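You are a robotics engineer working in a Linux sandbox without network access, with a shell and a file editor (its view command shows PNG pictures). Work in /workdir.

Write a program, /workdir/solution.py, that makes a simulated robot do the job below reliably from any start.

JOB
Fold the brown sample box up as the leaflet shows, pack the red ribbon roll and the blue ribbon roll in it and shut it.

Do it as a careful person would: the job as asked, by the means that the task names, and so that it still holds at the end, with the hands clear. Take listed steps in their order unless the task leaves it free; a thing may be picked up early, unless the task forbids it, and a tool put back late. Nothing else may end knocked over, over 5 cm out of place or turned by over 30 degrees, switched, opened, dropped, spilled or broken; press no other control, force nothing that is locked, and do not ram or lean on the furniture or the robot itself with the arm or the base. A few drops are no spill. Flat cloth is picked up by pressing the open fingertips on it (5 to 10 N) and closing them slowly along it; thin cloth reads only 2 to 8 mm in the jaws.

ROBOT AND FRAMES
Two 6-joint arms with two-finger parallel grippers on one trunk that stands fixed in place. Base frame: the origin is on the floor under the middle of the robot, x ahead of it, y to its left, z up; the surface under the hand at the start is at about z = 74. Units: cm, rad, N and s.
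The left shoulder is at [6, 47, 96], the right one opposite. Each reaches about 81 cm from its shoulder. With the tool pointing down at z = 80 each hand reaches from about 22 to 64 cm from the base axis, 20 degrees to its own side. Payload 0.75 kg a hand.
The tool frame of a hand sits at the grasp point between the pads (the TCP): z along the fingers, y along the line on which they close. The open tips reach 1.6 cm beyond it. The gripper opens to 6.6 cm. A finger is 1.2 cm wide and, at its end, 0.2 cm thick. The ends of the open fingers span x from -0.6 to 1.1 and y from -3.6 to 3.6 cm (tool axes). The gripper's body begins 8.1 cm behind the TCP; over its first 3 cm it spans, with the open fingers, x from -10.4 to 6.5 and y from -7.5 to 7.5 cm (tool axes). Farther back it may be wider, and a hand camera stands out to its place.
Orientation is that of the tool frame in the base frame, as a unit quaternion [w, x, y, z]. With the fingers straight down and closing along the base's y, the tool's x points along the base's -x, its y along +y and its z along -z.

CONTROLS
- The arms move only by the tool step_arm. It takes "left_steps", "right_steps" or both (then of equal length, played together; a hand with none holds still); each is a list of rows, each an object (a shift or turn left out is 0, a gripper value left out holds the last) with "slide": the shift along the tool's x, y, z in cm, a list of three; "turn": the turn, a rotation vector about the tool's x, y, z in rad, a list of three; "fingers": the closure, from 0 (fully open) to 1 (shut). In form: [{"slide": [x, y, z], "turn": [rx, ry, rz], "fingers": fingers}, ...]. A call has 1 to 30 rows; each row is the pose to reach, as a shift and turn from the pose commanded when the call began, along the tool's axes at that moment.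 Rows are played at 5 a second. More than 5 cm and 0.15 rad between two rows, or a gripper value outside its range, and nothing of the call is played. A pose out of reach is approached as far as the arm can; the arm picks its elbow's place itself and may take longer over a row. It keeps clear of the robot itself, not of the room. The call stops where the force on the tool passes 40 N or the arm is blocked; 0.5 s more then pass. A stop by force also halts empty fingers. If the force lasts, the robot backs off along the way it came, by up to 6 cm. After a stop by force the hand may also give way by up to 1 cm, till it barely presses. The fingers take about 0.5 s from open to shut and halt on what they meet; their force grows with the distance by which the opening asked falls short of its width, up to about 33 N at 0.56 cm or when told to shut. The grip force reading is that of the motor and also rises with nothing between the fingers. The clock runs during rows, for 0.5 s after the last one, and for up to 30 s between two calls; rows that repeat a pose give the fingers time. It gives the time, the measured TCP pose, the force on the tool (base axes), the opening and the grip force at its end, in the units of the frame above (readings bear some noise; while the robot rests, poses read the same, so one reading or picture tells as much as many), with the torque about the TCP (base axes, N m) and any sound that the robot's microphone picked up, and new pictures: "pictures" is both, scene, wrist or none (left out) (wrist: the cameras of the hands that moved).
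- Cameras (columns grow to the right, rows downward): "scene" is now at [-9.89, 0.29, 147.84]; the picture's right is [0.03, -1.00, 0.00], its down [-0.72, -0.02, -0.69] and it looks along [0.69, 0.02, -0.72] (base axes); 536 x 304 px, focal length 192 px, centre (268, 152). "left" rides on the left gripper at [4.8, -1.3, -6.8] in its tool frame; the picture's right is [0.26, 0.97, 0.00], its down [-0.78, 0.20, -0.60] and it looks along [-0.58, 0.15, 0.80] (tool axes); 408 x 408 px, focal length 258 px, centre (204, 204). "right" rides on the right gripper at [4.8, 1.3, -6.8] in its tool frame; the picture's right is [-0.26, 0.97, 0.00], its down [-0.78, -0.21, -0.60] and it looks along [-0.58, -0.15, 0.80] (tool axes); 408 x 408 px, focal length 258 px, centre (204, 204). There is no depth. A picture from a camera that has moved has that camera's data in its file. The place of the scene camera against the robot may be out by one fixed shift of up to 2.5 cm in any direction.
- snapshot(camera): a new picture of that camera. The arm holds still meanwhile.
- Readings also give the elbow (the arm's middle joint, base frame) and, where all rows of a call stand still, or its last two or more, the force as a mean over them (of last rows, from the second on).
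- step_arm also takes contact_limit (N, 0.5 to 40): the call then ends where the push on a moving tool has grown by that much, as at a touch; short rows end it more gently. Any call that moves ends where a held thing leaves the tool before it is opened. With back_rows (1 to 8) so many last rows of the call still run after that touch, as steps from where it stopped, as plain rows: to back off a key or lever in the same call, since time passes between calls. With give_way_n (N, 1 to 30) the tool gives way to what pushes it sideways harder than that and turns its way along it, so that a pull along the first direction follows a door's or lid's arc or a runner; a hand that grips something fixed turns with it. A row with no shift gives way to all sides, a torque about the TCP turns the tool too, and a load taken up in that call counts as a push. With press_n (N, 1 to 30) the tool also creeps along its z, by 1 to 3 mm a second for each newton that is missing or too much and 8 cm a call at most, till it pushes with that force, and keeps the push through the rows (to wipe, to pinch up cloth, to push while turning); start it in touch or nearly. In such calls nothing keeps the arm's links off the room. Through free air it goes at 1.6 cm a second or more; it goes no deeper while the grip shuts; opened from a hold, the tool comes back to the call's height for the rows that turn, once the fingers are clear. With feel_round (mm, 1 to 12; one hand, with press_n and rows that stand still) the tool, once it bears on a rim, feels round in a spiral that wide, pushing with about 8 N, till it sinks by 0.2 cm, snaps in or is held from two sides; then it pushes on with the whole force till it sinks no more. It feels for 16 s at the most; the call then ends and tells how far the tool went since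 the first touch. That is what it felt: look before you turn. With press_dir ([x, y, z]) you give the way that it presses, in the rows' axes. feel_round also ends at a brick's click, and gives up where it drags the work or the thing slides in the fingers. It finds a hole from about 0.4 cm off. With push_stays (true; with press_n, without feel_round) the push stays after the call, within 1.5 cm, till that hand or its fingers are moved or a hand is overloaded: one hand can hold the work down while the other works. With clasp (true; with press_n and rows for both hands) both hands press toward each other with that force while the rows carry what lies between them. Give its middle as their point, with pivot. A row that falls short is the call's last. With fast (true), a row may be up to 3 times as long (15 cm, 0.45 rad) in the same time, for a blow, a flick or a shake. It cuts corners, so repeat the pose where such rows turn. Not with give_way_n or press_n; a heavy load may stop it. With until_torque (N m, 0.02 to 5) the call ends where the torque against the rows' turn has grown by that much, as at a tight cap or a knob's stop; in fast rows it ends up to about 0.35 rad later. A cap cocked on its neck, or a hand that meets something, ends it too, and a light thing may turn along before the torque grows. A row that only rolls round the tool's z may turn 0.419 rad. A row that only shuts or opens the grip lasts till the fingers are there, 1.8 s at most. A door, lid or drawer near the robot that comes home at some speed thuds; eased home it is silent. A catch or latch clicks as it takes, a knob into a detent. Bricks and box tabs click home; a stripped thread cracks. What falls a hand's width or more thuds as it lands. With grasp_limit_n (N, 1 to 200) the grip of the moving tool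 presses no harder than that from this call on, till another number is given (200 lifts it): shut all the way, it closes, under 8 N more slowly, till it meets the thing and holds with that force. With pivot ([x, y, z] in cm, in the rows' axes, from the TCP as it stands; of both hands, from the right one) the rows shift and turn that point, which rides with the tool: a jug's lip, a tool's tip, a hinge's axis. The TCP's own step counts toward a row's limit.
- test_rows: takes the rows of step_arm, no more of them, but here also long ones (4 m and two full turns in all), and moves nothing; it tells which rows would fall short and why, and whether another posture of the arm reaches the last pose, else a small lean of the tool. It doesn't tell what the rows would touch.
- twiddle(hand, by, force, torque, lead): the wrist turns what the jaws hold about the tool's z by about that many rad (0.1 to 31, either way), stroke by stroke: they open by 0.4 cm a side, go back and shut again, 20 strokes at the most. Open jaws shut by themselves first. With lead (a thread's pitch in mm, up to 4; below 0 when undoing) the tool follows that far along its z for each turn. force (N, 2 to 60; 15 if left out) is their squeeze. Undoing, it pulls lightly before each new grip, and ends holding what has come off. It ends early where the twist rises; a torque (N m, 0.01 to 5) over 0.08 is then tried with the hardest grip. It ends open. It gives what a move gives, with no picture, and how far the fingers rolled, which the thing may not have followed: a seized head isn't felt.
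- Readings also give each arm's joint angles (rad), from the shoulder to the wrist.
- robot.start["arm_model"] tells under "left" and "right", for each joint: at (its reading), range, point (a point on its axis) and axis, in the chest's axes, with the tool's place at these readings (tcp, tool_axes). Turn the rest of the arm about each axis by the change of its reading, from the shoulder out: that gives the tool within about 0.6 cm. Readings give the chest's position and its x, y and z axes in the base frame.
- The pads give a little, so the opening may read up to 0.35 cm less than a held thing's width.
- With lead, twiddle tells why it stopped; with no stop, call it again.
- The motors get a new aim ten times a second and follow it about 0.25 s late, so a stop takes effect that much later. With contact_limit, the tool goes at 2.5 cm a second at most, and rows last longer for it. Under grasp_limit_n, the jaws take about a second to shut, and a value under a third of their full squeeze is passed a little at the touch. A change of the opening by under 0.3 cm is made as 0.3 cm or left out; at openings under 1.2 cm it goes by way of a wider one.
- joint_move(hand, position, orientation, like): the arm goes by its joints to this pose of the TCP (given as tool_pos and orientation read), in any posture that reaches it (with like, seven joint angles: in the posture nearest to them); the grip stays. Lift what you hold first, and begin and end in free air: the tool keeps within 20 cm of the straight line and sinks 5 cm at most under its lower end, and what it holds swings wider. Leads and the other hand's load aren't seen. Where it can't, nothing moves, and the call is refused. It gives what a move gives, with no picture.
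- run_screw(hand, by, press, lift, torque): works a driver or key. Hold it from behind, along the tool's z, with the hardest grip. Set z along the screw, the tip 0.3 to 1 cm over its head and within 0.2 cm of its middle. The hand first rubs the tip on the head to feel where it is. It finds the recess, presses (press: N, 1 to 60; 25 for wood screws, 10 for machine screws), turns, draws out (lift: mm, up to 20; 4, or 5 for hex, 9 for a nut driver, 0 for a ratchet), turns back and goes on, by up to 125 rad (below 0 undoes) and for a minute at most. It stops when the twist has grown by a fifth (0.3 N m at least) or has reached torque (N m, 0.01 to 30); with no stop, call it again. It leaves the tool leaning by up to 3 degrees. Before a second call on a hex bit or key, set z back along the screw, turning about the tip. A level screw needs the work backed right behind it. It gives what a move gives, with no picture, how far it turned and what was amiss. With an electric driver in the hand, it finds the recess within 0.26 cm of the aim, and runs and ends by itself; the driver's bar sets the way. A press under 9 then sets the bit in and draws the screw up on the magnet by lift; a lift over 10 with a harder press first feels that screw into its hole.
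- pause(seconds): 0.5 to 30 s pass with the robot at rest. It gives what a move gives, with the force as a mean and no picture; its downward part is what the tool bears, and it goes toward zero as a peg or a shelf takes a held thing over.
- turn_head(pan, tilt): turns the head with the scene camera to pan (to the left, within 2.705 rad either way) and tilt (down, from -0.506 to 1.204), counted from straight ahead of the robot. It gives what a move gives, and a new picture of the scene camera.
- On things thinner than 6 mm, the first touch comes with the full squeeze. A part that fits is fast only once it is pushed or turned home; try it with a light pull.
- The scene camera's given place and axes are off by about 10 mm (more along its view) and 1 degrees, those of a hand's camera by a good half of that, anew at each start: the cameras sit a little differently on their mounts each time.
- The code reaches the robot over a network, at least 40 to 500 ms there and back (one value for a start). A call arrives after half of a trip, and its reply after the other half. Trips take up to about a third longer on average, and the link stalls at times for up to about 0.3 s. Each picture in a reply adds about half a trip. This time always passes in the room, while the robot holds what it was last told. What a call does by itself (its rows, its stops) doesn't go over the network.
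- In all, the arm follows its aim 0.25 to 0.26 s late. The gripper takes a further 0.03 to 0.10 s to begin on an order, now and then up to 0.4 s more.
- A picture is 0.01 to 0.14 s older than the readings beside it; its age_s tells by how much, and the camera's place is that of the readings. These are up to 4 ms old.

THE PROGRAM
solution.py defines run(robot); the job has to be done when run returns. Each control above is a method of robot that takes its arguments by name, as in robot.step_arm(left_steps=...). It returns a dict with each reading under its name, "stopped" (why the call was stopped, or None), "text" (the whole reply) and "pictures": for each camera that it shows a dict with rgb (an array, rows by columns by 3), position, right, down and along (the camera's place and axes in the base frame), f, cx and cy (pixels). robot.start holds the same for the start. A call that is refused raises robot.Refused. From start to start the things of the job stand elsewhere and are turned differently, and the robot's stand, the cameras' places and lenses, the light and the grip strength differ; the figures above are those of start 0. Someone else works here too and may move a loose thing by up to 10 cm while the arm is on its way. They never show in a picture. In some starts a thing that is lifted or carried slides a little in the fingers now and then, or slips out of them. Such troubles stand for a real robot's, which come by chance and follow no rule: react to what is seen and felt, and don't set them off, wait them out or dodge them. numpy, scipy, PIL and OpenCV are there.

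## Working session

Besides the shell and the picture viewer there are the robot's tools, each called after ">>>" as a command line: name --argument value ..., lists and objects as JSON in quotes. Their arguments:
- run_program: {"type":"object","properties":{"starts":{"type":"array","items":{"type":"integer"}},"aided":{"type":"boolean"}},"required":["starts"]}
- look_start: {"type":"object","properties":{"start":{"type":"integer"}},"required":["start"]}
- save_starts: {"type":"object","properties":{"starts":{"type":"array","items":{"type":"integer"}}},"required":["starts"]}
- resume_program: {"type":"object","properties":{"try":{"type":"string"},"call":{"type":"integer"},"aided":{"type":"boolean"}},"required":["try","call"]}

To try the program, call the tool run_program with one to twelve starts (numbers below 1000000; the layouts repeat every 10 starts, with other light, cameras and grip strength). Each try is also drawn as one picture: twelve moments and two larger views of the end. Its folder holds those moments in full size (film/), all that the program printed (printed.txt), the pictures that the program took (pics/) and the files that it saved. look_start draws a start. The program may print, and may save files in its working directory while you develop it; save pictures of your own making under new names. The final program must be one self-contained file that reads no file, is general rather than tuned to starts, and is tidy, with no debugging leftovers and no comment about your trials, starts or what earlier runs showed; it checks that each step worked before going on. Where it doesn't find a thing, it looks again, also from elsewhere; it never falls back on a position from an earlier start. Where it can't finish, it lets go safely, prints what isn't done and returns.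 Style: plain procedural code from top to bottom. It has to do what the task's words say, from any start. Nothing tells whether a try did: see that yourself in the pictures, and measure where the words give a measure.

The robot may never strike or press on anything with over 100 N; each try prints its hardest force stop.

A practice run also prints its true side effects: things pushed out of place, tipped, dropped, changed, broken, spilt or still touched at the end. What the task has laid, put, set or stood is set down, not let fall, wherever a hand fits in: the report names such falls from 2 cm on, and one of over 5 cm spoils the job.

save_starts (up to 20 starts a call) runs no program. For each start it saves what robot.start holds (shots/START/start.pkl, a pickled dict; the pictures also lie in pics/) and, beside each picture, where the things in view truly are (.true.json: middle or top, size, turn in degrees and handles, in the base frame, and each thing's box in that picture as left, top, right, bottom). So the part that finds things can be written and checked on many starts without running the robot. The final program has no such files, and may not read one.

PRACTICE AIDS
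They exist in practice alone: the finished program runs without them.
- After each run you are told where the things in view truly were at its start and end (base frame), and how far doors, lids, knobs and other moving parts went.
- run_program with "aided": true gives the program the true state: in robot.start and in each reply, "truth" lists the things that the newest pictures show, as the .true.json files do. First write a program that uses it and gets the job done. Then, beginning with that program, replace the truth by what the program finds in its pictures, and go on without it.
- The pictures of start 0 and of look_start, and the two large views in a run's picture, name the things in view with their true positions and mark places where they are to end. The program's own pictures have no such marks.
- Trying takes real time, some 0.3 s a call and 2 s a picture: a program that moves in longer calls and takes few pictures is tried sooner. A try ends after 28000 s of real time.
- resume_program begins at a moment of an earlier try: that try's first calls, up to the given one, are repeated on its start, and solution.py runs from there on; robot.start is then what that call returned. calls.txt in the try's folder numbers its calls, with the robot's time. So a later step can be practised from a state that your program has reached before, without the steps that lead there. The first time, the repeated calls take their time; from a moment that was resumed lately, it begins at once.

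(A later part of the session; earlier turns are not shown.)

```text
truly, at the start (base frame, cm): brown sample box middle [46.4, 2.5, 74.1], turned 176.0 degrees; ribbon roll middle [32.7, 29.4, 74.9], turned -111.0 degrees; brown sample box inside top [46.4, 2.3, 74.3], turned 176.0 degrees; ribbon roll middle [57.8, 28.4, 74.9], turned -101.0 degrees; brown sample box right back ear middle [35.5, -7.3, 74.1], turned to 0.0 degrees (shut 90.0, open 0.0); brown sample box right side middle [36.3, 3.3, 74.1], turned to -0.0 degrees (shut 90.0, open 0.0); brown sample box back wall middle [45.6, -8.1, 74.1], turned to -0.0 degrees (shut 90.0, open 0.0); brown sample box right lid wing middle [35.7, -17.8, 74.1], turned to 0.0 degrees (shut 90.0, open 0.0); brown sample box lid middle [44.8, -18.2, 74.1], turned to 0.0 degrees (shut 90.0, open 0.0); brown sample box right front ear middle [37.2, 14.0, 74.1], turned to -0.0 degrees (shut 90.0, open 0.0); brown sample box left back ear middle [55.7, -8.8, 74.1], turned to 0.0 degrees (shut 90.0, open 0.0); brown sample box front wall middle [47.2, 13.1, 74.1], turned to -0.0 degrees (shut 90.0, open 0.0); brown sample box left side middle [56.5, 1.7, 74.1], turned to -0.0 degrees (shut 90.0, open 0.0); brown sample box left lid wing middle [53.9, -19.2, 74.1], turned to 0.0 degrees (shut 90.0, open 0.0); brown sample box inner wall middle [47.6, 18.6, 74.1], turned to 0.0 degrees (shut 90.0, open 0.0); brown sample box lid flap middle [44.1, -27.8, 74.1], turned to 0.0 degrees (shut 90.0, open 0.0)
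truly, at the end (base frame, cm): brown sample box middle [39.6, 0.6, 74.1], turned -176.0 degrees; brown sample box wall top middle [39.0, 8.4, 79.1], turned to 77.9 degrees (shut 90.0, open 0.0); brown sample box front wall middle [39.0, 8.7, 76.6], turned to 89.6 degrees (shut 90.0, open 0.0); brown sample box inner wall middle [39.0, 8.0, 76.8], turned to 101.1 degrees (shut 90.0, open 0.0); brown sample box lid middle [39.7, -0.1, 78.9], turned to 93.5 degrees (shut 90.0, open 0.0); brown sample box right side middle [31.9, 0.0, 76.6], turned to 89.4 degrees (shut 90.0, open 0.0); brown sample box right lid wing middle [32.6, -0.4, 77.0], turned to 95.7 degrees (shut 90.0, open 0.0); brown sample box back wall middle [40.2, -7.7, 76.6], turned to 87.5 degrees (shut 90.0, open 0.0); brown sample box left side middle [47.2, 1.2, 76.6], turned to 89.4 degrees (shut 90.0, open 0.0)
truly, parts that move: brown sample box right back ear turns from 90 (shut) to 0 (open) degrees: 0 at the start, -16.2 to 149 on the way, 89.6 at the end; brown sample box right side turns from 90 (shut) to 0 (open) degrees: -0 at the start, -0 to 142 on the way, 89.4 at the end; brown sample box back wall turns from 90 (shut) to 0 (open) degrees: -0 at the start, -1.3 to 90.5 on the way, 87.5 at the end; brown sample box right lid wing turns from 90 (shut) to 0 (open) degrees: 0 at the start, 0 to 169.7 on the way, 95.7 at the end; brown sample box lid turns from 90 (shut) to 0 (open) degrees: 0 at the start, -1 to 93.5 on the way, 93.5 at the end; brown sample box right front ear turns from 90 (shut) to 0 (open) degrees: -0 at the start, -16.2 to 166.1 on the way, 89.6 at the end; brown sample box left back ear turns from 90 (shut) to 0 (open) degrees: 0 at the start, -12.2 to 154.1 on the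 way, 89.6 at the end; brown sample box front wall turns from 90 (shut) to 0 (open) degrees: -0 at the start, -1.2 to 92.6 on the way, 89.6 at the end
The box is folded, packed and shut.

start 133: the program ran to its end; ended at 2272 s after 1193 calls; force stops 2, the hardest at 40 N; side effects: none; picture: runs/083_start133/film.png
truly, at the start (base frame, cm): brown sample box middle [41.5, 4.2, 74.1], turned 144.0 degrees; ribbon roll middle [35.3, 28.0, 74.9], turned -72.0 degrees; brown sample box inside top [41.4, 4.0, 74.3], turned 144.0 degrees; ribbon roll middle [50.6, 28.4, 74.9], turned -91.0 degrees; brown sample box right front ear middle [39.7, 18.8, 74.1], turned to -0.0 degrees (shut 90.0, open 0.0); brown sample box right side middle [33.3, 10.1, 74.1], turned to -0.0 degrees (shut 90.0, open 0.0); brown sample box inner wall middle [51.0, 17.2, 74.1], turned to 0.0 degrees (shut 90.0, open 0.0); brown sample box wall top middle [49.4, 15.0, 74.1], turned to -0.0 degrees (shut 90.0, open 0.0); brown sample box front wall middle [47.8, 12.8, 74.1], turned to -0.0 degrees (shut 90.0, open 0.0); loom cam middle [45.8, -99.5, 74.6], turned 25.0 degrees; brown sample box right back ear middle [27.1, 1.6, 74.1], turned to 0.0 degrees (shut 90.0, open 0.0)
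truly, at the end (base frame, cm): brown sample box wall top middle [38.2, 8.3, 79.1], turned to 82.2 degrees (shut 90.0, open 0.0); brown sample box front wall middle [38.1, 8.6, 76.6], turned to 89.5 degrees (shut 90.0, open 0.0); brown sample box inner wall middle [38.2, 7.9, 76.7], turned to 96.9 degrees (shut 90.0, open 0.0); brown sample box lid middle [39.6, -0.1, 78.8], turned to 94.3 degrees (shut 90.0, open 0.0); brown sample box back wall middle [40.8, -7.6, 76.6], turned to 87.6 degrees (shut 90.0, open 0.0); brown sample box right side middle [31.9, -0.7, 76.6], turned to 89.5 degrees (shut 90.0, open 0.0); brown sample box right lid wing middle [32.6, -1.1, 76.9], turned to 95.4 degrees (shut 90.0, open 0.0); brown sample box left side middle [47.0, 1.8, 76.6], turned to 89.5 degrees (shut 90.0, open 0.0)
truly, parts that move: brown sample box right front ear turns from 90 (shut) to 0 (open) degrees: -0 at the start, -27.9 to 163.7 on the way, 89.6 at the end; brown sample box right side turns from 90 (shut) to 0 (open) degrees: -0 at the start, -0 to 146.5 on the way, 89.5 at the end; brown sample box inner wall turns from 90 (shut) to 0 (open) degrees: 0 at the start, -0.2 to 124.4 on the way, 96.9 at the end; brown sample box wall top turns from 90 (shut) to 0 (open) degrees: -0 at the start, -3.4 to 93.8 on the way, 82.2 at the end; brown sample box front wall turns from 90 (shut) to 0 (open) degrees: -0 at the start, -0.3 to 90.9 on the way, 89.5 at the end; brown sample box right back ear turns from 90 (shut) to 0 (open) degrees: 0 at the start, -27.9 to 153.3 on the way, 89.6 at the end; brown sample box lid flap turns from 90 (shut) to 0 (open) degrees: 0 at the start, 0 to 136.6 on the way, 85.5 at the end; brown sample box left lid wing turns from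 90 (shut) to 0 (open) degrees: 0 at the start, 0 to 168.2 on the way, 97.4 at the end
The box is folded, packed and shut.

start 134: the program ran to its end; ended at 1712 s after 1115 calls; force stops 2, the hardest at 40 N; side effects: none; picture: runs/083_start134/film.png
truly, at the start (base frame, cm): brown sample box middle [43.5, 1.9, 74.1], turned -166.0 degrees; ribbon roll middle [35.5, 33.8, 74.9], turned -105.0 degrees; brown sample box inside top [43.5, 1.7, 74.3], turned -166.0 degrees; ribbon roll middle [50.9, 31.0, 74.9], turned -119.0 degrees; brown sample box right side middle [33.7, -0.7, 74.1], turned to -0.0 degrees (shut 90.0, open 0.0); brown sample box right back ear middle [36.3, -10.9, 74.1], turned to 0.0 degrees (shut 90.0, open 0.0); brown sample box back wall middle [46.1, -8.4, 74.1], turned to -0.0 degrees (shut 90.0, open 0.0); brown sample box right front ear middle [31.0, 9.8, 74.1], turned to -0.0 degrees (shut 90.0, open 0.0); brown sample box front wall middle [40.8, 12.2, 74.1], turned to -0.0 degrees (shut 90.0, open 0.0); brown sample box wall top middle [40.1, 14.9, 74.1], turned to -0.0 degrees (shut 90.0, open 0.0); brown sample box right lid wing middle [39.9, -20.8, 74.1], turned to 0.0 degrees (shut 90.0, open 0.0); brown sample box left side middle [53.3, 4.4, 74.1], turned to -0.0 degrees (shut 90.0, open 0.0); brown sample box inner wall middle [39.4, 17.5, 74.1], turned to 0.0 degrees (shut 90.0, open 0.0); brown sample box lid middle [48.6, -18.2, 74.1], turned to 0.0 degrees (shut 90.0, open 0.0); brown sample box left back ear middle [55.9, -5.9, 74.1], turned to 0.0 degrees (shut 90.0, open 0.0); brown sample box left front ear middle [50.6, 14.8, 74.1], turned to -0.0 degrees (shut 90.0, open 0.0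)
truly, at the end (base frame, cm): brown sample box middle [39.8, 1.0, 74.1], turned -180.0 degrees; brown sample box wall top middle [39.8, 8.9, 79.1], turned to 78.5 degrees (shut 90.0, open 0.0); brown sample box right front ear middle [35.0, 8.9, 76.6], turned to 89.6 degrees (shut 90.0, open 0.0); brown sample box front wall middle [39.8, 9.2, 76.6], turned to 89.5 degrees (shut 90.0, open 0.0); brown sample box inner wall middle [39.8, 8.5, 76.8], turned to 100.5 degrees (shut 90.0, open 0.0); brown sample box right back ear middle [34.9, -6.8, 76.6], turned to 89.7 degrees (shut 90.0, open 0.0); brown sample box right side middle [32.1, 1.0, 76.6], turned to 89.4 degrees (shut 90.0, open 0.0); brown sample box lid middle [39.8, 0.3, 78.9], turned to 93.5 degrees (shut 90.0, open 0.0); brown sample box back wall middle [39.8, -7.2, 76.6], turned to 87.5 degrees (shut 90.0, open 0.0); brown sample box left side middle [47.5, 1.0, 76.6], turned to 89.4 degrees (shut 90.0, open 0.0)
truly, parts that move: brown sample box right side turns from 90 (shut) to 0 (open) degrees: -0 at the start, -0 to 142.3 on the way, 89.4 at the end; brown sample box right back ear turns from 90 (shut) to 0 (open) degrees: 0 at the start, -16.9 to 154.4 on the way, 89.7 at the end; brown sample box back wall turns from 90 (shut) to 0 (open) degrees: -0 at the start, -1.2 to 90.5 on the way, 87.5 at the end; brown sample box right front ear turns from 90 (shut) to 0 (open) degrees: -0 at the start, -16.9 to 169.3 on the way, 89.6 at the end; brown sample box front wall turns from 90 (shut) to 0 (open) degrees: -0 at the start, -0.3 to 90.7 on the way, 89.5 at the end; brown sample box wall top turns from 90 (shut) to 0 (open) degrees: -0 at the start, -3.3 to 93.9 on the way, 78.5 at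 the end; brown sample box right lid wing turns from 90 (shut) to 0 (open) degrees: 0 at the start, 0 to 161.4 on the way, 91.5 at the end; brown sample box left side turns from 90 (shut) to 0 (open) degrees: -0 at the start, -0 to 143.8 on the way, 89.4 at the end
The box is folded, packed and shut.

start 135: the program ran to its end; ended at 1692 s after 1147 calls; force stops 0; side effects: none; picture: runs/083_start135/film.png
truly, at the start (base frame, cm): brown sample box middle [46.3, -1.4, 74.1], turned -168.0 degrees; ribbon roll middle [42.6, 33.2, 74.9], turned -101.0 degrees; brown sample box inside top [46.4, -1.6, 74.3], turned -168.0 degrees; ribbon roll middle [51.7, 28.6, 74.9], turned -58.0 degrees; brown sample box right side middle [36.4, -3.6, 74.1], turned to -0.0 degrees (shut 90.0, open 0.0); brown sample box right front ear middle [34.2, 6.9, 74.1], turned to -0.0 degrees (shut 90.0, open 0.0); brown sample box right back ear middle [38.7, -13.9, 74.1], turned to 0.0 degrees (shut 90.0, open 0.0); brown sample box inner wall middle [42.9, 14.4, 74.1], turned to 0.0 degrees (shut 90.0, open 0.0); brown sample box front wall middle [44.1, 8.9, 74.1], turned to -0.0 degrees (shut 90.0, open 0.0); brown sample box wall top middle [43.5, 11.7, 74.1], turned to -0.0 degrees (shut 90.0, open 0.0); brown sample box back wall middle [48.6, -11.8, 74.1], turned to -0.0 degrees (shut 90.0, open 0.0); brown sample box right lid wing middle [41.9, -23.9, 74.1], turned to 0.0 degrees (shut 90.0, open 0.0); brown sample box left front ear middle [53.9, 11.2, 74.1], turned to -0.0 degrees (shut 90.0, open 0.0); brown sample box left side middle [56.2, 0.7, 74.1], turned to -0.0 degrees (shut 90.0, open 0.0); brown sample box lid middle [50.7,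 -21.7, 74.1], turned to 0.0 degrees (shut 90.0, open 0.0); brown sample box left back ear middle [58.4, -9.6, 74.1], turned to 0.0 degrees (shut 90.0, open 0.0)
truly, at the end (base frame, cm): brown sample box middle [39.5, 1.4, 74.1], turned -179.0 degrees; brown sample box wall top middle [39.3, 9.2, 79.1], turned to 80.5 degrees (shut 90.0, open 0.0); brown sample box right front ear middle [34.6, 9.1, 76.6], turned to 89.6 degrees (shut 90.0, open 0.0); brown sample box front wall middle [39.3, 9.5, 76.6], turned to 89.5 degrees (shut 90.0, open 0.0); brown sample box inner wall middle [39.4, 8.8, 76.7], turned to 98.5 degrees (shut 90.0, open 0.0); brown sample box right back ear middle [34.8, -6.6, 76.6], turned to 89.7 degrees (shut 90.0, open 0.0); brown sample box right side middle [31.8, 1.2, 76.6], turned to 89.4 degrees (shut 90.0, open 0.0); brown sample box lid middle [39.5, 0.6, 78.9], turned to 93.7 degrees (shut 90.0, open 0.0); brown sample box back wall middle [39.7, -6.9, 76.6], turned to 87.5 degrees (shut 90.0, open 0.0); brown sample box left side middle [47.2, 1.5, 76.6], turned to 89.4 degrees (shut 90.0, open 0.0)
truly, parts that move: brown sample box right side turns from 90 (shut) to 0 (open) degrees: -0 at the start, -0 to 142.8 on the way, 89.4 at the end; brown sample box right front ear turns from 90 (shut) to 0 (open) degrees: -0 at the start, -18.2 to 166 on the way, 89.6 at the end; brown sample box right back ear turns from 90 (shut) to 0 (open) degrees: 0 at the start, -18.1 to 157.2 on the way, 89.7 at the end; brown sample box inner wall turns from 90 (shut) to 0 (open) degrees: 0 at the start, -0.2 to 122 on the way, 98.5 at the end; brown sample box front wall turns from 90 (shut) to 0 (open) degrees: -0 at the start, -1.1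 to 92.1 on the way, 89.5 at the end; brown sample box wall top turns from 90 (shut) to 0 (open) degrees: -0 at the start, -3.5 to 91.3 on the way, 80.5 at the end; brown sample box back wall turns from 90 (shut) to 0 (open) degrees: -0 at the start, -1.3 to 90.5 on the way, 87.5 at the end; brown sample box right lid wing turns from 90 (shut) to 0 (open) degrees: 0 at the start, 0 to 168.7 on the way, 93.8 at the end
The box is folded, packed and shut.

start 136: the program ran to its end; ended at 1868 s after 1234 calls; force stops 3, the hardest at 40 N; side effects: none; picture: runs/083_start136/film.png
truly, at the start (base frame, cm): brown sample box middle [41.6, -20.1, 74.1], turned 130.0 degrees; ribbon roll middle [46.8, 2.8, 74.9], turned -171.0 degrees; brown sample box inside top [41.5, -20.2, 74.3], turned 130.0 degrees; ribbon roll middle [61.0, -5.5, 74.9], turned -121.0 degrees; brown sample box left back ear middle [40.1, -34.6, 74.1], turned to 0.0 degrees (shut 90.0, open 0.0); brown sample box left side middle [48.1, -27.8, 74.1], turned to -0.0 degrees (shut 90.0, open 0.0); brown sample box back wall middle [33.5, -27.0, 74.1], turned to -0.0 degrees (shut 90.0, open 0.0); box leaflet middle [61.7, -45.5, 87.3], turned -145.0 degrees; brown sample box left lid wing middle [31.5, -40.6, 74.1], turned to 0.0 degrees (shut 90.0, open 0.0); brown sample box lid middle [25.8, -33.5, 74.1], turned to 0.0 degrees (shut 90.0, open 0.0); brown sample box left front ear middle [56.3, -20.8, 74.1], turned to -0.0 degrees (shut 90.0, open 0.0); brown sample box right back ear middle [27.0, -19.2, 74.1], turned to 0.0 degrees (shut 90.0, open 0.0); brown sample box right front ear middle [43.2, -5.4, 74.1], turned to -0.0 degrees (shut 90.0, open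 0.0); brown sample box front wall middle [49.7, -13.2, 74.1], turned to -0.0 degrees (shut 90.0, open 0.0); brown sample box right side middle [35.0, -12.4, 74.1], turned to -0.0 degrees (shut 90.0, open 0.0); brown sample box right lid wing middle [19.7, -26.8, 74.1], turned to 0.0 degrees (shut 90.0, open 0.0)
truly, at the end (base frame, cm): brown sample box back wall middle [37.1, -16.2, 76.6], turned to 87.5 degrees (shut 90.0, open 0.0); box leaflet middle [61.7, -45.5, 87.3], turned -145.0 degrees; brown sample box lid middle [37.2, -8.6, 78.9], turned to 93.7 degrees (shut 90.0, open 0.0); brown sample box wall top middle [37.4, -0.1, 79.1], turned to 79.4 degrees (shut 90.0, open 0.0); brown sample box right side middle [29.6, -7.8, 76.6], turned to 89.4 degrees (shut 90.0, open 0.0); brown sample box front wall middle [37.4, 0.3, 76.6], turned to 89.5 degrees (shut 90.0, open 0.0); brown sample box left side middle [44.9, -8.1, 76.6], turned to 89.4 degrees (shut 90.0, open 0.0)
truly, parts that move: brown sample box left back ear turns from 90 (shut) to 0 (open) degrees: 0 at the start, -16.1 to 152.6 on the way, 89.8 at the end; brown sample box left side turns from 90 (shut) to 0 (open) degrees: -0 at the start, -0 to 142 on the way, 89.4 at the end; brown sample box back wall turns from 90 (shut) to 0 (open) degrees: -0 at the start, -1.7 to 90.5 on the way, 87.5 at the end; brown sample box left lid wing turns from 90 (shut) to 0 (open) degrees: 0 at the start, 0 to 167.3 on the way, 93.3 at the end; brown sample box lid turns from 90 (shut) to 0 (open) degrees: 0 at the start, -0.8 to 93.7 on the way, 93.7 at the end; brown sample box left front ear turns from 90 (shut) to 0 (open) degrees: -0 at the start, -16.1 to 162.6 on the way, 89.6 at the end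; brown sample box right back ear turns from 90 (shut) to 0 (open) degrees: 0 at the start, -25.6 to 153.5 on the way, 89.8 at the end; brown sample box right front ear turns from 90 (shut) to 0 (open) degrees: -0 at the start, -25.6 to 164.4 on the way, 89.6 at the end
The box is folded, packed and shut.

start 137: the program ran to its end; ended at 1903 s after 1284 calls; force stops 5, the hardest at 40 N; side effects: none; picture: runs/083_start137/film.png
truly, at the start (base frame, cm): brown sample box middle [44.5, -2.0, 74.1], turned -150.0 degrees; ribbon roll middle [39.6, 32.3, 74.9], turned -113.0 degrees; brown sample box inside top [44.6, -2.2, 74.3], turned -150.0 degrees; ribbon roll middle [56.7, 32.9, 74.9], turned -120.0 degrees; brown sample box right side middle [35.8, -7.1, 74.1], turned to -0.0 degrees (shut 90.0, open 0.0); brown sample box right front ear middle [30.4, 2.2, 74.1], turned to -0.0 degrees (shut 90.0, open 0.0); brown sample box front wall middle [39.2, 7.2, 74.1], turned to -0.0 degrees (shut 90.0, open 0.0); brown sample box right back ear middle [41.1, -16.2, 74.1], turned to 0.0 degrees (shut 90.0, open 0.0); brown sample box wall top middle [37.8, 9.6, 74.1], turned to -0.0 degrees (shut 90.0, open 0.0); brown sample box back wall middle [49.9, -11.2, 74.1], turned to -0.0 degrees (shut 90.0, open 0.0); brown sample box inner wall middle [36.4, 12.0, 74.1], turned to 0.0 degrees (shut 90.0, open 0.0); brown sample box left side middle [53.3, 3.1, 74.1], turned to -0.0 degrees (shut 90.0, open 0.0); brown sample box left front ear middle [47.9, 12.4, 74.1], turned to -0.0 degrees (shut 90.0, open 0.0); brown sample box right lid wing middle [47.3, -24.8, 74.1], turned to 0.0 degrees (shut 90.0, open 0.0); brown sample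 box left back ear middle [58.6, -6.1, 74.1], turned to 0.0 degrees (shut 90.0, open 0.0); brown sample box lid middle [55.0, -19.9, 74.1], turned to 0.0 degrees (shut 90.0, open 0.0)
truly, at the end (base frame, cm): brown sample box wall top middle [38.7, 8.7, 79.1], turned to 76.2 degrees (shut 90.0, open 0.0); brown sample box front wall middle [38.6, 9.0, 76.6], turned to 89.6 degrees (shut 90.0, open 0.0); brown sample box inner wall middle [38.8, 8.3, 76.8], turned to 102.7 degrees (shut 90.0, open 0.0); brown sample box lid middle [40.3, 0.5, 78.9], turned to 90.9 degrees (shut 90.0, open 0.0); brown sample box back wall middle [41.7, -7.1, 76.6], turned to 90.3 degrees (shut 90.0, open 0.0); brown sample box right lid wing middle [33.3, -0.6, 77.0], turned to 93.8 degrees (shut 90.0, open 0.0); brown sample box right side middle [32.6, -0.5, 76.6], turned to 89.3 degrees (shut 90.0, open 0.0); brown sample box left side middle [47.7, 2.4, 76.6], turned to 89.3 degrees (shut 90.0, open 0.0)
truly, parts that move: brown sample box right side turns from 90 (shut) to 0 (open) degrees: -0 at the start, -0 to 146.4 on the way, 89.3 at the end; brown sample box right front ear turns from 90 (shut) to 0 (open) degrees: -0 at the start, -27.9 to 168.4 on the way, 89.6 at the end; brown sample box front wall turns from 90 (shut) to 0 (open) degrees: -0 at the start, -2.6 to 92.3 on the way, 89.6 at the end; brown sample box right back ear turns from 90 (shut) to 0 (open) degrees: 0 at the start, -27.9 to 154.2 on the way, 89.8 at the end; brown sample box wall top turns from 90 (shut) to 0 (open) degrees: -0 at the start, -4.7 to 93.9 on the way, 76.2 at the end; brown sample box back wall turns from 90 (shut) to 0 (open) degrees: -0 at the start, -0.9 to 90.5 on the way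, 90.3 at the end; brown sample box inner wall turns from 90 (shut) to 0 (open) degrees: 0 at the start, -0.2 to 123.1 on the way, 102.7 at the end; brown sample box left side turns from 90 (shut) to 0 (open) degrees: -0 at the start, -0 to 143 on the way, 89.3 at the end
The box is folded, packed and shut.

start 138: the program ran to its end; ended at 1908 s after 1196 calls; force stops 2, the hardest at 40 N; side effects: none; picture: runs/083_start138/film.png
truly, at the start (base frame, cm): brown sample box middle [41.0, 6.5, 74.1], turned 152.0 degrees; ribbon roll middle [36.6, 31.9, 74.9], turned -87.0 degrees; brown sample box inside top [41.0, 6.4, 74.3], turned 152.0 degrees; ribbon roll middle [45.5, 30.8, 74.9], turned -114.0 degrees; brown sample box right back ear middle [27.2, 1.9, 74.1], turned to 0.0 degrees (shut 90.0, open 0.0); brown sample box right side middle [32.1, 11.2, 74.1], turned to -0.0 degrees (shut 90.0, open 0.0); brown sample box back wall middle [36.1, -2.9, 74.1], turned to -0.0 degrees (shut 90.0, open 0.0); brown sample box right lid wing middle [23.2, -7.9, 74.1], turned to 0.0 degrees (shut 90.0, open 0.0); brown sample box lid middle [31.4, -11.8, 74.1], turned to 0.0 degrees (shut 90.0, open 0.0); brown sample box right front ear middle [37.1, 20.7, 74.1], turned to -0.0 degrees (shut 90.0, open 0.0); brown sample box left back ear middle [45.0, -7.6, 74.1], turned to 0.0 degrees (shut 90.0, open 0.0); brown sample box front wall middle [46.0, 15.9, 74.1], turned to -0.0 degrees (shut 90.0, open 0.0); brown sample box left side middle [50.0, 1.8, 74.1], turned to -0.0 degrees (shut 90.0, open 0.0); brown sample box left lid wing middle [39.2, -16.3, 74.1], turned to 0.0 degrees (shut 90.0, open 0.0); brown sample box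 wall top middle [47.3, 18.4, 74.1], turned to -0.0 degrees (shut 90.0, open 0.0); brown sample box lid flap middle [26.8, -20.3, 74.1], turned to 0.0 degrees (shut 90.0, open 0.0)
truly, at the end (base frame, cm): brown sample box middle [39.9, -0.3, 74.1], turned 178.0 degrees; brown sample box wall top middle [40.2, 7.6, 79.1], turned to 82.1 degrees (shut 90.0, open 0.0); brown sample box front wall middle [40.2, 7.9, 76.6], turned to 89.5 degrees (shut 90.0, open 0.0); brown sample box inner wall middle [40.2, 7.2, 76.7], turned to 97.0 degrees (shut 90.0, open 0.0); brown sample box lid flap middle [40.2, 6.8, 76.9], turned to 86.7 degrees (shut 90.0, open 0.0); brown sample box right back ear middle [34.7, -7.9, 76.6], turned to 89.6 degrees (shut 90.0, open 0.0); brown sample box back wall middle [39.6, -8.5, 76.6], turned to 87.5 degrees (shut 90.0, open 0.0); brown sample box right side middle [32.2, 0.0, 76.6], turned to 89.3 degrees (shut 90.0, open 0.0); brown sample box right lid wing middle [32.9, -0.4, 77.1], turned to 95.4 degrees (shut 90.0, open 0.0); brown sample box lid middle [39.9, -1.0, 79.0], turned to 93.0 degrees (shut 90.0, open 0.0); brown sample box left side middle [47.6, -0.6, 76.6], turned to 89.3 degrees (shut 90.0, open 0.0)
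truly, parts that move: brown sample box right back ear turns from 90 (shut) to 0 (open) degrees: 0 at the start, -19.8 to 154.3 on the way, 89.6 at the end; brown sample box right side turns from 90 (shut) to 0 (open) degrees: -0 at the start, -0 to 143.4 on the way, 89.3 at the end; brown sample box back wall turns from 90 (shut) to 0 (open) degrees: -0 at the start, -1 to 90.5 on the way, 87.5 at the end; brown sample box right lid wing turns from 90 (shut) to 0 (open) degrees: 0 at the start, 0 to 168.7 on the way, 95.4 at the end; brown sample box lid turns from 90 (shut) to 0 (open) degrees: 0 at the start, -0.5 to 93 on the way, 93 at the end; brown sample box right front ear turns from 90 (shut) to 0 (open) degrees: -0 at the start, -19.9 to 163.7 on the way, 89.6 at the end; brown sample box left back ear turns from 90 (shut) to 0 (open) degrees: 0 at the start, -14.5 to 151.2 on the way, 89.7 at the end; brown sample box front wall turns from 90 (shut) to 0 (open) degrees: -0 at the start, -0.3 to 90.8 on the way, 89.5 at the end
The box is folded, packed and shut.

start 139: the program ran to its end; ended at 2095 s after 1140 calls; force stops 0; side effects: none; picture: runs/083_start139/film.png
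truly, at the start (base frame, cm): brown sample box middle [39.8, 1.6, 74.1], turned 152.0 degrees; ribbon roll middle [46.2, 28.6, 74.9], turned -93.0 degrees; brown sample box inside top [39.7, 1.5, 74.3], turned 152.0 degrees; ribbon roll middle [58.6, 27.8, 74.9], turned -54.0 degrees; brown sample box back wall middle [34.7, -7.7, 74.1], turned to -0.0 degrees (shut 90.0, open 0.0); brown sample box right back ear middle [25.9, -2.8, 74.1], turned to 0.0 degrees (shut 90.0, open 0.0); brown sample box right side middle [30.9, 6.5, 74.1], turned to -0.0 degrees (shut 90.0, open 0.0); brown sample box left back ear middle [43.6, -12.5, 74.1], turned to 0.0 degrees (shut 90.0, open 0.0); brown sample box lid middle [29.9, -16.6, 74.1], turned to 0.0 degrees (shut 90.0, open 0.0); brown sample box left side middle [48.7, -3.2, 74.1], turned to -0.0 degrees (shut 90.0, open 0.0); brown sample box right lid wing middle [21.8, -12.5, 74.1], turned to 0.0 degrees (shut 90.0, open 0.0); brown sample box left lid wing middle [37.7, -21.2, 74.1], turned to 0.0 degrees (shut 90.0, open 0.0); brown sample box front wall middle [44.9, 11.0, 74.1], turned to -0.0 degrees (shut 90.0, open 0.0); brown sample box right front ear middle [36.0, 15.9, 74.1], turned to -0.0 degrees (shut 90.0, open 0.0); brown sample box wall top middle [46.2, 13.4, 74.1], turned to -0.0 degrees (shut 90.0, open 0.0); brown sample box left front ear middle [53.8, 6.3, 74.1], turned to -0.0 degrees (shut 90.0, open 0.0)
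truly, at the end (base frame, cm): brown sample box wall top middle [41.6, 7.7, 79.1], turned to 79.9 degrees (shut 90.0, open 0.0); brown sample box front wall middle [41.7, 8.0, 76.6], turned to 89.5 degrees (shut 90.0, open 0.0); brown sample box inner wall middle [41.6, 7.3, 76.7], turned to 99.1 degrees (shut 90.0, open 0.0); brown sample box right side middle [32.8, 1.2, 76.6], turned to 89.3 degrees (shut 90.0, open 0.0); brown sample box right lid wing middle [33.5, 0.9, 76.9], turned to 97.1 degrees (shut 90.0, open 0.0); brown sample box lid middle [40.3, -0.5, 78.8], turned to 91.5 degrees (shut 90.0, open 0.0); brown sample box back wall middle [39.1, -8.1, 76.6], turned to 90.3 degrees (shut 90.0, open 0.0); brown sample box left side middle [47.9, -1.3, 76.6], turned to 89.3 degrees (shut 90.0, open 0.0)
truly, parts that move: brown sample box back wall turns from 90 (shut) to 0 (open) degrees: -0 at the start, -1.6 to 90.5 on the way, 90.3 at the end; brown sample box right back ear turns from 90 (shut) to 0 (open) degrees: 0 at the start, -15.6 to 148.6 on the way, 89.8 at the end; brown sample box right side turns from 90 (shut) to 0 (open) degrees: -0 at the start, -0 to 142 on the way, 89.3 at the end; brown sample box left back ear turns from 90 (shut) to 0 (open) degrees: 0 at the start, -20.1 to 153.6 on the way, 89.8 at the end; brown sample box lid turns from 90 (shut) to 0 (open) degrees: 0 at the start, -0.9 to 91.5 on the way, 91.5 at the end; brown sample box left side turns from 90 (shut) to 0 (open) degrees: -0 at the start, -0 to 143.6 on the way, 89.3 at the end; brown sample box right lid wing turns from 90 (shut) to 0 (open) degrees: 0 at the start, 0 to 169.5 on the way, 97.1 at the end; brown sample box left lid wing turns from 90 (shut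) to 0 (open) degrees: 0 at the start, 0 to 167.6 on the way, 95.5 at the end
The box is folded, packed and shut.

start 149: the program ran to its end; ended at 2015 s after 1211 calls; force stops 1, the hardest at 40 N; side effects: none; picture: runs/083_start149/film.png
truly, at the start (base frame, cm): brown sample box middle [39.8, 1.6, 74.1], turned 152.0 degrees; ribbon roll middle [46.2, 28.6, 74.9], turned -93.0 degrees; brown sample box inside top [39.7, 1.5, 74.3], turned 152.0 degrees; ribbon roll middle [58.6, 27.8, 74.9], turned -54.0 degrees; brown sample box right back ear middle [25.9, -2.8, 74.1], turned to 0.0 degrees (shut 90.0, open 0.0); brown sample box right side middle [30.9, 6.5, 74.1], turned to -0.0 degrees (shut 90.0, open 0.0); brown sample box back wall middle [34.7, -7.7, 74.1], turned to -0.0 degrees (shut 90.0, open 0.0); brown sample box right lid wing middle [21.8, -12.5, 74.1], turned to 0.0 degrees (shut 90.0, open 0.0); brown sample box lid middle [29.9, -16.6, 74.1], turned to 0.0 degrees (shut 90.0, open 0.0); brown sample box right front ear middle [36.0, 15.9, 74.1], turned to -0.0 degrees (shut 90.0, open 0.0); brown sample box inner wall middle [47.5, 15.8, 74.1], turned to -0.0 degrees (shut 90.0, open 0.0); brown sample box front wall middle [44.9, 11.0, 74.1], turned to -0.0 degrees (shut 90.0, open 0.0); brown sample box left back ear middle [43.6, -12.5, 74.1], turned to 0.0 degrees (shut 90.0, open 0.0); brown sample box wall top middle [46.2, 13.4, 74.1], turned to -0.0 degrees (shut 90.0, open 0.0); brown sample box left side middle [48.7, -3.2, 74.1], turned to -0.0 degrees (shut 90.0, open 0.0); brown sample box left lid wing middle [37.7, -21.2, 74.1], turned to 0.0 degrees (shut 90.0, open 0.0)
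truly, at the end (base frame, cm): brown sample box wall top middle [38.6, 7.7, 79.1], turned to 81.0 degrees (shut 90.0, open 0.0); brown sample box front wall middle [38.6, 8.1, 76.6], turned to 89.5 degrees (shut 90.0, open 0.0); brown sample box inner wall middle [38.7, 7.4, 76.7], turned to 98.1 degrees (shut 90.0, open 0.0); brown sample box lid middle [40.1, -0.7, 78.9], turned to 93.6 degrees (shut 90.0, open 0.0); brown sample box back wall middle [41.3, -8.1, 76.6], turned to 87.6 degrees (shut 90.0, open 0.0); brown sample box right side middle [32.4, -1.3, 76.6], turned to 89.4 degrees (shut 90.0, open 0.0); brown sample box right lid wing middle [33.1, -1.6, 77.0], turned to 95.5 degrees (shut 90.0, open 0.0); brown sample box left side middle [47.5, 1.3, 76.6], turned to 89.4 degrees (shut 90.0, open 0.0)
truly, parts that move: brown sample box right back ear turns from 90 (shut) to 0 (open) degrees: 0 at the start, -20.8 to 152.1 on the way, 89.6 at the end; brown sample box right side turns from 90 (shut) to 0 (open) degrees: -0 at the start, -0 to 143.9 on the way, 89.4 at the end; brown sample box back wall turns from 90 (shut) to 0 (open) degrees: -0 at the start, -1.3 to 90.5 on the way, 87.6 at the end; brown sample box right lid wing turns from 90 (shut) to 0 (open) degrees: 0 at the start, 0 to 168.8 on the way, 95.5 at the end; brown sample box lid turns from 90 (shut) to 0 (open) degrees: 0 at the start, -0.5 to 93.6 on the way, 93.6 at the end; brown sample box right front ear turns from 90 (shut) to 0 (open) degrees: -0 at the start, -20.9 to 165.9 on the way, 89.6 at the end; brown sample box inner wall turns from 90 (shut) to 0 (open) degrees: -0 at the start, -0.1 to 122.2 on the way, 98.1 at the end; brown sample box front wall turns from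 90 (shut) to 0 (open) degrees: -0 at the start, -0.6 to 91.3 on the way, 89.5 at the end
The box is folded, packed and shut.
```

```bash
cd /workdir && mkdir -p old/r83 && cp lib.py motion.py box.py see.py look.py steps.py front.py lid.py pack.py main.py hook.py old/r83/; sed -n 75,273p front.py; cat m6.py
```

```text
        home = unit((S.arm[h].shoulder - tips(h)[0]) * (1, 1, 0))
        slide(h, -.05 * (PIN - 6) * home, 6, 3, hold=1)
        lift(h, 9)
        S.busy = set()


def push_along(plan, back):
    """Come down at the first pose, go through the others, ease off to one of them and rise."""
    h = feasible(plan).h
    approach(h, *plan.poses[0], plan.gaps[0], stop=0)
    for k in range(1, len(plan.poses)):
        if strive(h, *plan.poses[k], plan.gaps[k], 3 if k == len(plan.poses) - 1 else 1, 2) > 1.8:
            break
    for k in range(k - 1, back - 1 if k > back else -1, -1):
        follow(h, [plan.poses[k]], .8, gaps=plan.gaps[k])
    follow(h, [(plan.poses[k][0] + 9 * UP, plan.poses[k][1])], 1.5)


# ---------------------------------------------------------------- the ears

def ear_name(side, end):
    return '%s %s ear' % (SIDES[side], ENDS[end])


def plan_ear(hold, side, end):
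    """One pad pushes the ear round, low down: pushed high up, the side would tip in and ground it."""
    name = ear_name(side, end)
    h, obstacles, choices = OTHER[hold.h], work_balls(), []
    angles = np.linspace(S.angles[name], 156 if end > 0 else 168, 9)
    spots = [spot(name, {name: angle}, 8.9 * side, 12.2 * end) for angle in angles]
    for lean in (15, 25, 35):
        for first, last in ((14, -22), (14, -8), (6, -22), (6, -8), (0, -15)):
            for flip in (1, -1):
                poses, gaps, high = [], [], 0
                for k, (point, panel) in enumerate(spots):
                    tilt = np.interp(angles[k], (30, 130), (first, last))
                    R = about(way(-end, 0), lean) @ about(way(0, side), tilt) @ frame(-UP, way(side * flip, 0))
                    normal, along = panel[:, 2], side * panel[:, 0]
                    off = girth(R, normal, along, 3.5, [flip])
                    high = max(high, (off - girth(R, normal, along, .8, [flip])) * (1 if angles[k] < 60 else .4))
                    opening = np.interp(angles[k], (75, 115), (3, 0))
                    finger = point - normal * (off + CARD / 2 + 1.2 * (k == 0))
                    finger[2] = max(finger[2], TABLE + 1.1)
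                    poses.append((finger - flip * R[:, 1] * opening / 2, R))
                    gaps.append(opening)
                choices.append(option(comfort(h, poses[::2], 2, obstacles, hold.balls), high + lean / 400,
                                      h=h, poses=poses, gaps=gaps, back=np.abs(angles - 72).argmin()))
    return best_of(choices)


def fold_ear(side, end):
    plan = plan_ear(held(plan_end, end), side, end)
    S.expected = {ear_name(side, end): 82}
    push_along(plan, plan.back)


# ---------------------------------------------------------------- the front wall

CURLED, HANGING = 80, 150       # the inner wall points into the box; it hangs down inside the front wall
# Front wall, wall top and inner wall as they go over, with the hand's lean and opening.
ROLL_OVER = [(80, 0, 52, -45, 6), (90, 5, 60, -42, 6.5), (90, 15, 80, -36, 6.5), (90, 35, 90, -28, 5.6),
             (90, 55, 95, -18, 4), (90, 70, 98, -8, 2.2), (90, 85, 95, 0, 1.2)]


def curl():
    """How far the inner wall is turned against the front wall: the pictures tell this better than either crease."""
    return S.angles['wall top'] + S.angles['inner wall']


def plan_break(hold):
    """Take the inner wall by its faces and lift the front wall by it. On the way back the inner wall is creased:
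    left straight, it would shove the ears inward and land on them."""
    h, obstacles, choices = OTHER[hold.h], work_balls(FRONT), []
    first = S.angles['front wall']
    states = [(first, 0, max(40 - first, S.angles['inner wall'])), (max(first, 20), 0, 36), (max(first, 42), 0, 22),
              (65, 0, 10), (86, 0, -4), (56, 0, 32), (30, 8, 74)]
    spots = [spot('inner wall', zip(FRONT, state), 0, -16.3) for state in states]
    for tilt in range(-20, 31, 10):
        for flip in (1, -1):
            poses = [(point, about(way(0, 1), tilt) @ frame(R[:, 1], flip * R[:, 2])) for point, R in spots]
            tip, R = poses[-1]
            leave = [(tip - 3.3 * R[:, 2], R), (tip - 3.3 * R[:, 2] + 5 * UP, poses[-3][1])]
            margin = min(comfort(h, poses, 3, obstacles, hold.balls), comfort(h, leave, 3, obstacles) + 1)
            choices.append(option(margin, (tilt / 60) ** 2, h=h, poses=poses, leave=leave))
    return best_of(choices)


def raise_front():
    plan = feasible(plan_break(held(plan_end, -1)))
    h, (tip, R) = plan.h, plan.poses[0]
    arrive(h, tip - 8 * R[:, 2] + 2 * UP, R)
    S.expected = {'front wall': 36, 'inner wall': 33}
    follow(h, [(tip - 4 * R[:, 2], R), (tip, R)], 1.2, gaps=4.5)
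    nudge(h, gaps=0, hold=4, grasp_limit_n=200)
    for pose in plan.poses[1:-2]:
        strive(h, *pose, 0, 2, 2.5)
    follow(h, plan.poses[-2:], 1, hold=3)
    nudge(h, gaps=5, hold=2)
    follow(h, plan.leave, 1.5)


def plan_seat(h, other):
    """Shut fingers laid across the top of the front wall from inside the box."""
    obstacles, choices = work_balls(FRONT), []
    for x in (-4, -2.5, 2.5, 4):
        for swing_by in (-30, -15, 0, 15, 30):
            for lean in (62, 67):
                for turn in (0, 180):
                    R = about(UP, swing_by) @ about(way(-1, 0), lean) @ frame(-UP, about(UP, turn) @ way(0, 1))
                    under = finger_points((1, -1)) @ R.T
                    under = under[np.abs(under @ way(0, 1) - 1.5) < .5]
                    tip = at(x, -7.6, 5.6) - 1.5 * way(0, 1) - under[:, 2].min() * UP
                    margin = comfort(h, [(tip, R), (tip + 4 * UP, R)], 0, obstacles, other)
                    choices.append(option(margin, abs(swing_by) / 100 + abs(lean - 67) / 30, h=h, pose=(tip, R)))
    return best_of(choices)


def front_path():
    """The way of the fingertip that pushes the inner wall up, over and down, with the hand's lean and opening.
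    A curled wall would only fold further, so then the other finger keeps close and raises the front wall."""
    if curl() > HANGING:
        return [(at(0, -7.8 + opening / 2, 2), 0, opening) for opening in (4.5, 1.2)]
    now = vec(S.angles['front wall'], max(curl() - 70, 0), min(curl(), 70), -45, 0)
    path = np.array(ROLL_OVER, float)
    path[:, 1:3] = np.maximum(path[:, 1:3], now[1:3])
    path = np.vstack([now, now, (now + path[0]) / 2, path])
    if curl() > CURLED:
        path[:, 4] = 6, 4.6, 4.2, *(.5 + .6 * path[3:, 4])
    return [(spot('inner wall', zip(FRONT, state), 0, -16.4 if k < 3 else -16.9, -2.5 if k == 0 else -.2)[0], *state[3:])
            for k, state in enumerate(path)]


def plan_front(hold):
    h, path, obstacles, choices = OTHER[hold.h], front_path(), work_balls(FRONT), []
    inward, axis = way(0, 1), way(-1, 0)
    for flip in (1, -1):
        rolls, seats = [], []
        for tilt in range(-20, 31, 10):
            R = about(inward, tilt) @ frame(-UP, flip * inward)
            poses = [astride(point, R, -inward, axis, *hand) for point, *hand in path]
            rolls.append(option(comfort(h, poses, 2, obstacles, hold.balls), (tilt / 90) ** 2,
                                h=h, poses=poses, gaps=[opening for _, _, opening in path]))
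        for x, tilt in ((3, 28), (3, 18), (-3, -12), (-3, -22)):
            pose = at(x, -7.75, 2.3), about(inward, tilt) @ frame(-UP, flip * inward)
            clasp = option(comfort(h, [pose], 1.5, obstacles, hold.balls))
            if clasp.margin > 0:
                seats.append(plan_seat(hold.h, arm_balls(h, solve(h, *pose), 1.5)))
                seats[-1].clasp = pose
                depend(seats[-1], clasp)
        plan = best_of(rolls)
        plan.seat = depend(plan, best_of(seats))
        choices.append(plan)
    return best_of(choices)


def press_ridge(h, tip, R):
    strive(h, tip + .9 * UP, R, 0, 2, 1.5)
    for force in (5, 12, 19, 26, 26):
        slide(h, (tip - tips(h)[0]) * (1.3, 1.3, 0) + .25 * way(0, 1) * (force > 5), force, 3, hold=2 + 3 * (force == 5))


def ease_off(h):
    slide(h, -.5 * way(0, 1), 5, 3, hold=2)
    lift(h, 1.2)


def roll_over():
    """Roll the inner wall over. Its top is creased with the jaws loose, then the tabs are pressed into their slots."""
    plan = feasible(plan_front(held(plan_end, -1)))
    jaws, h, (tip, R), clasp = plan.h, plan.seat.h, plan.seat.pose, plan.seat.clasp
    approach(jaws, *plan.poses[0], plan.gaps[0], stop=0)
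    S.expected, S.clicks = dict(zip(FRONT, (90, 88, 92))), 0
    for pose, opening in zip(plan.poses[1:], plan.gaps[1:]):
        short = strive(jaws, *pose, opening, 2, 2, grasp_limit_n=200)
        if short > (1.2 if opening > 5 else 1.9) or gap(jaws) > opening + 1.3:      # it has jammed
            raise Upset
    follow(jaws, [clasp], 1, 4, 1.7)
    if strive(jaws, *clasp, 1.7, 3, 2) > 1.5:
        raise Upset
    let_up()
    goto(h, tip + 6 * UP, R)
    S.busy = {h}
    press_ridge(h, tip, R)
    for _ in range(4):
        ease_off(h)
        nudge(jaws, gaps=0, hold=4, grasp_limit_n=200)
        if not .5 < gap(jaws) < 1.6:        # the folded wall isn't between them
            raise Upset
        nudge(jaws, gaps=0, hold=3, grasp_limit_n=5)
        ridge = tip + way(0, 1) * ((tips(jaws)[0] - at(0, -7.8)) @ way(0, 1))
        press_ridge(h, ridge, R)
        nudge(jaws, gaps=3, hold=2)
        slide(h, (ridge - tips(h)[0]) * (1.3, 1.3, 0) + .25 * way(0, 1), 26, 3, hold=6)
        if S.clicks >= 2:
            break
    follow(jaws, [(clasp[0] - 9 * clasp[1][:, 2], clasp[1])], 1.5)
    ease_off(h)
    follow(h, [(ridge + 7 * UP, R)])
    S.busy = set()
from lg import *
# both hands + truth angles: m6.py RUN_START a b KEYS
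d=folder(sys.argv[1]); a,b=int(sys.argv[2]),int(sys.argv[3]); last_state(d,a); B=rz(S.place[2]).T; K=sys.argv[4].split(',')
f=lambda v,n=1:' '.join('%.*f'%(n,x) for x in v)
for i,name,k,r in load(d):
    if a<=i<=b and 't' in r and name!='pause':
        S.now=r; T={SHORT.get(t['name'].replace('brown sample box','').strip(),t['name'].replace('brown sample box','').strip()):t for t in r.get('truth',[])}
        h=k.get('hand') or ('left' if 'left_steps' in k else 'right'); bx=T.get('')
        print(i,h[0],'p%d'%k.get('press_n',0),'[%s] g%.1f F[%s]'%(f(inbox(tips(h)[0])),gap(h),f(B@vec(*r[h+'_force']),0)),'box[%s]'%f(inbox(vec(*bx['centre']))) if bx else '',*['%s=%.0f'%(n,T[n]['now']) for n in K if n in T],'STOP' if r.get('stopped') else '',r.get('heard') or '')
```

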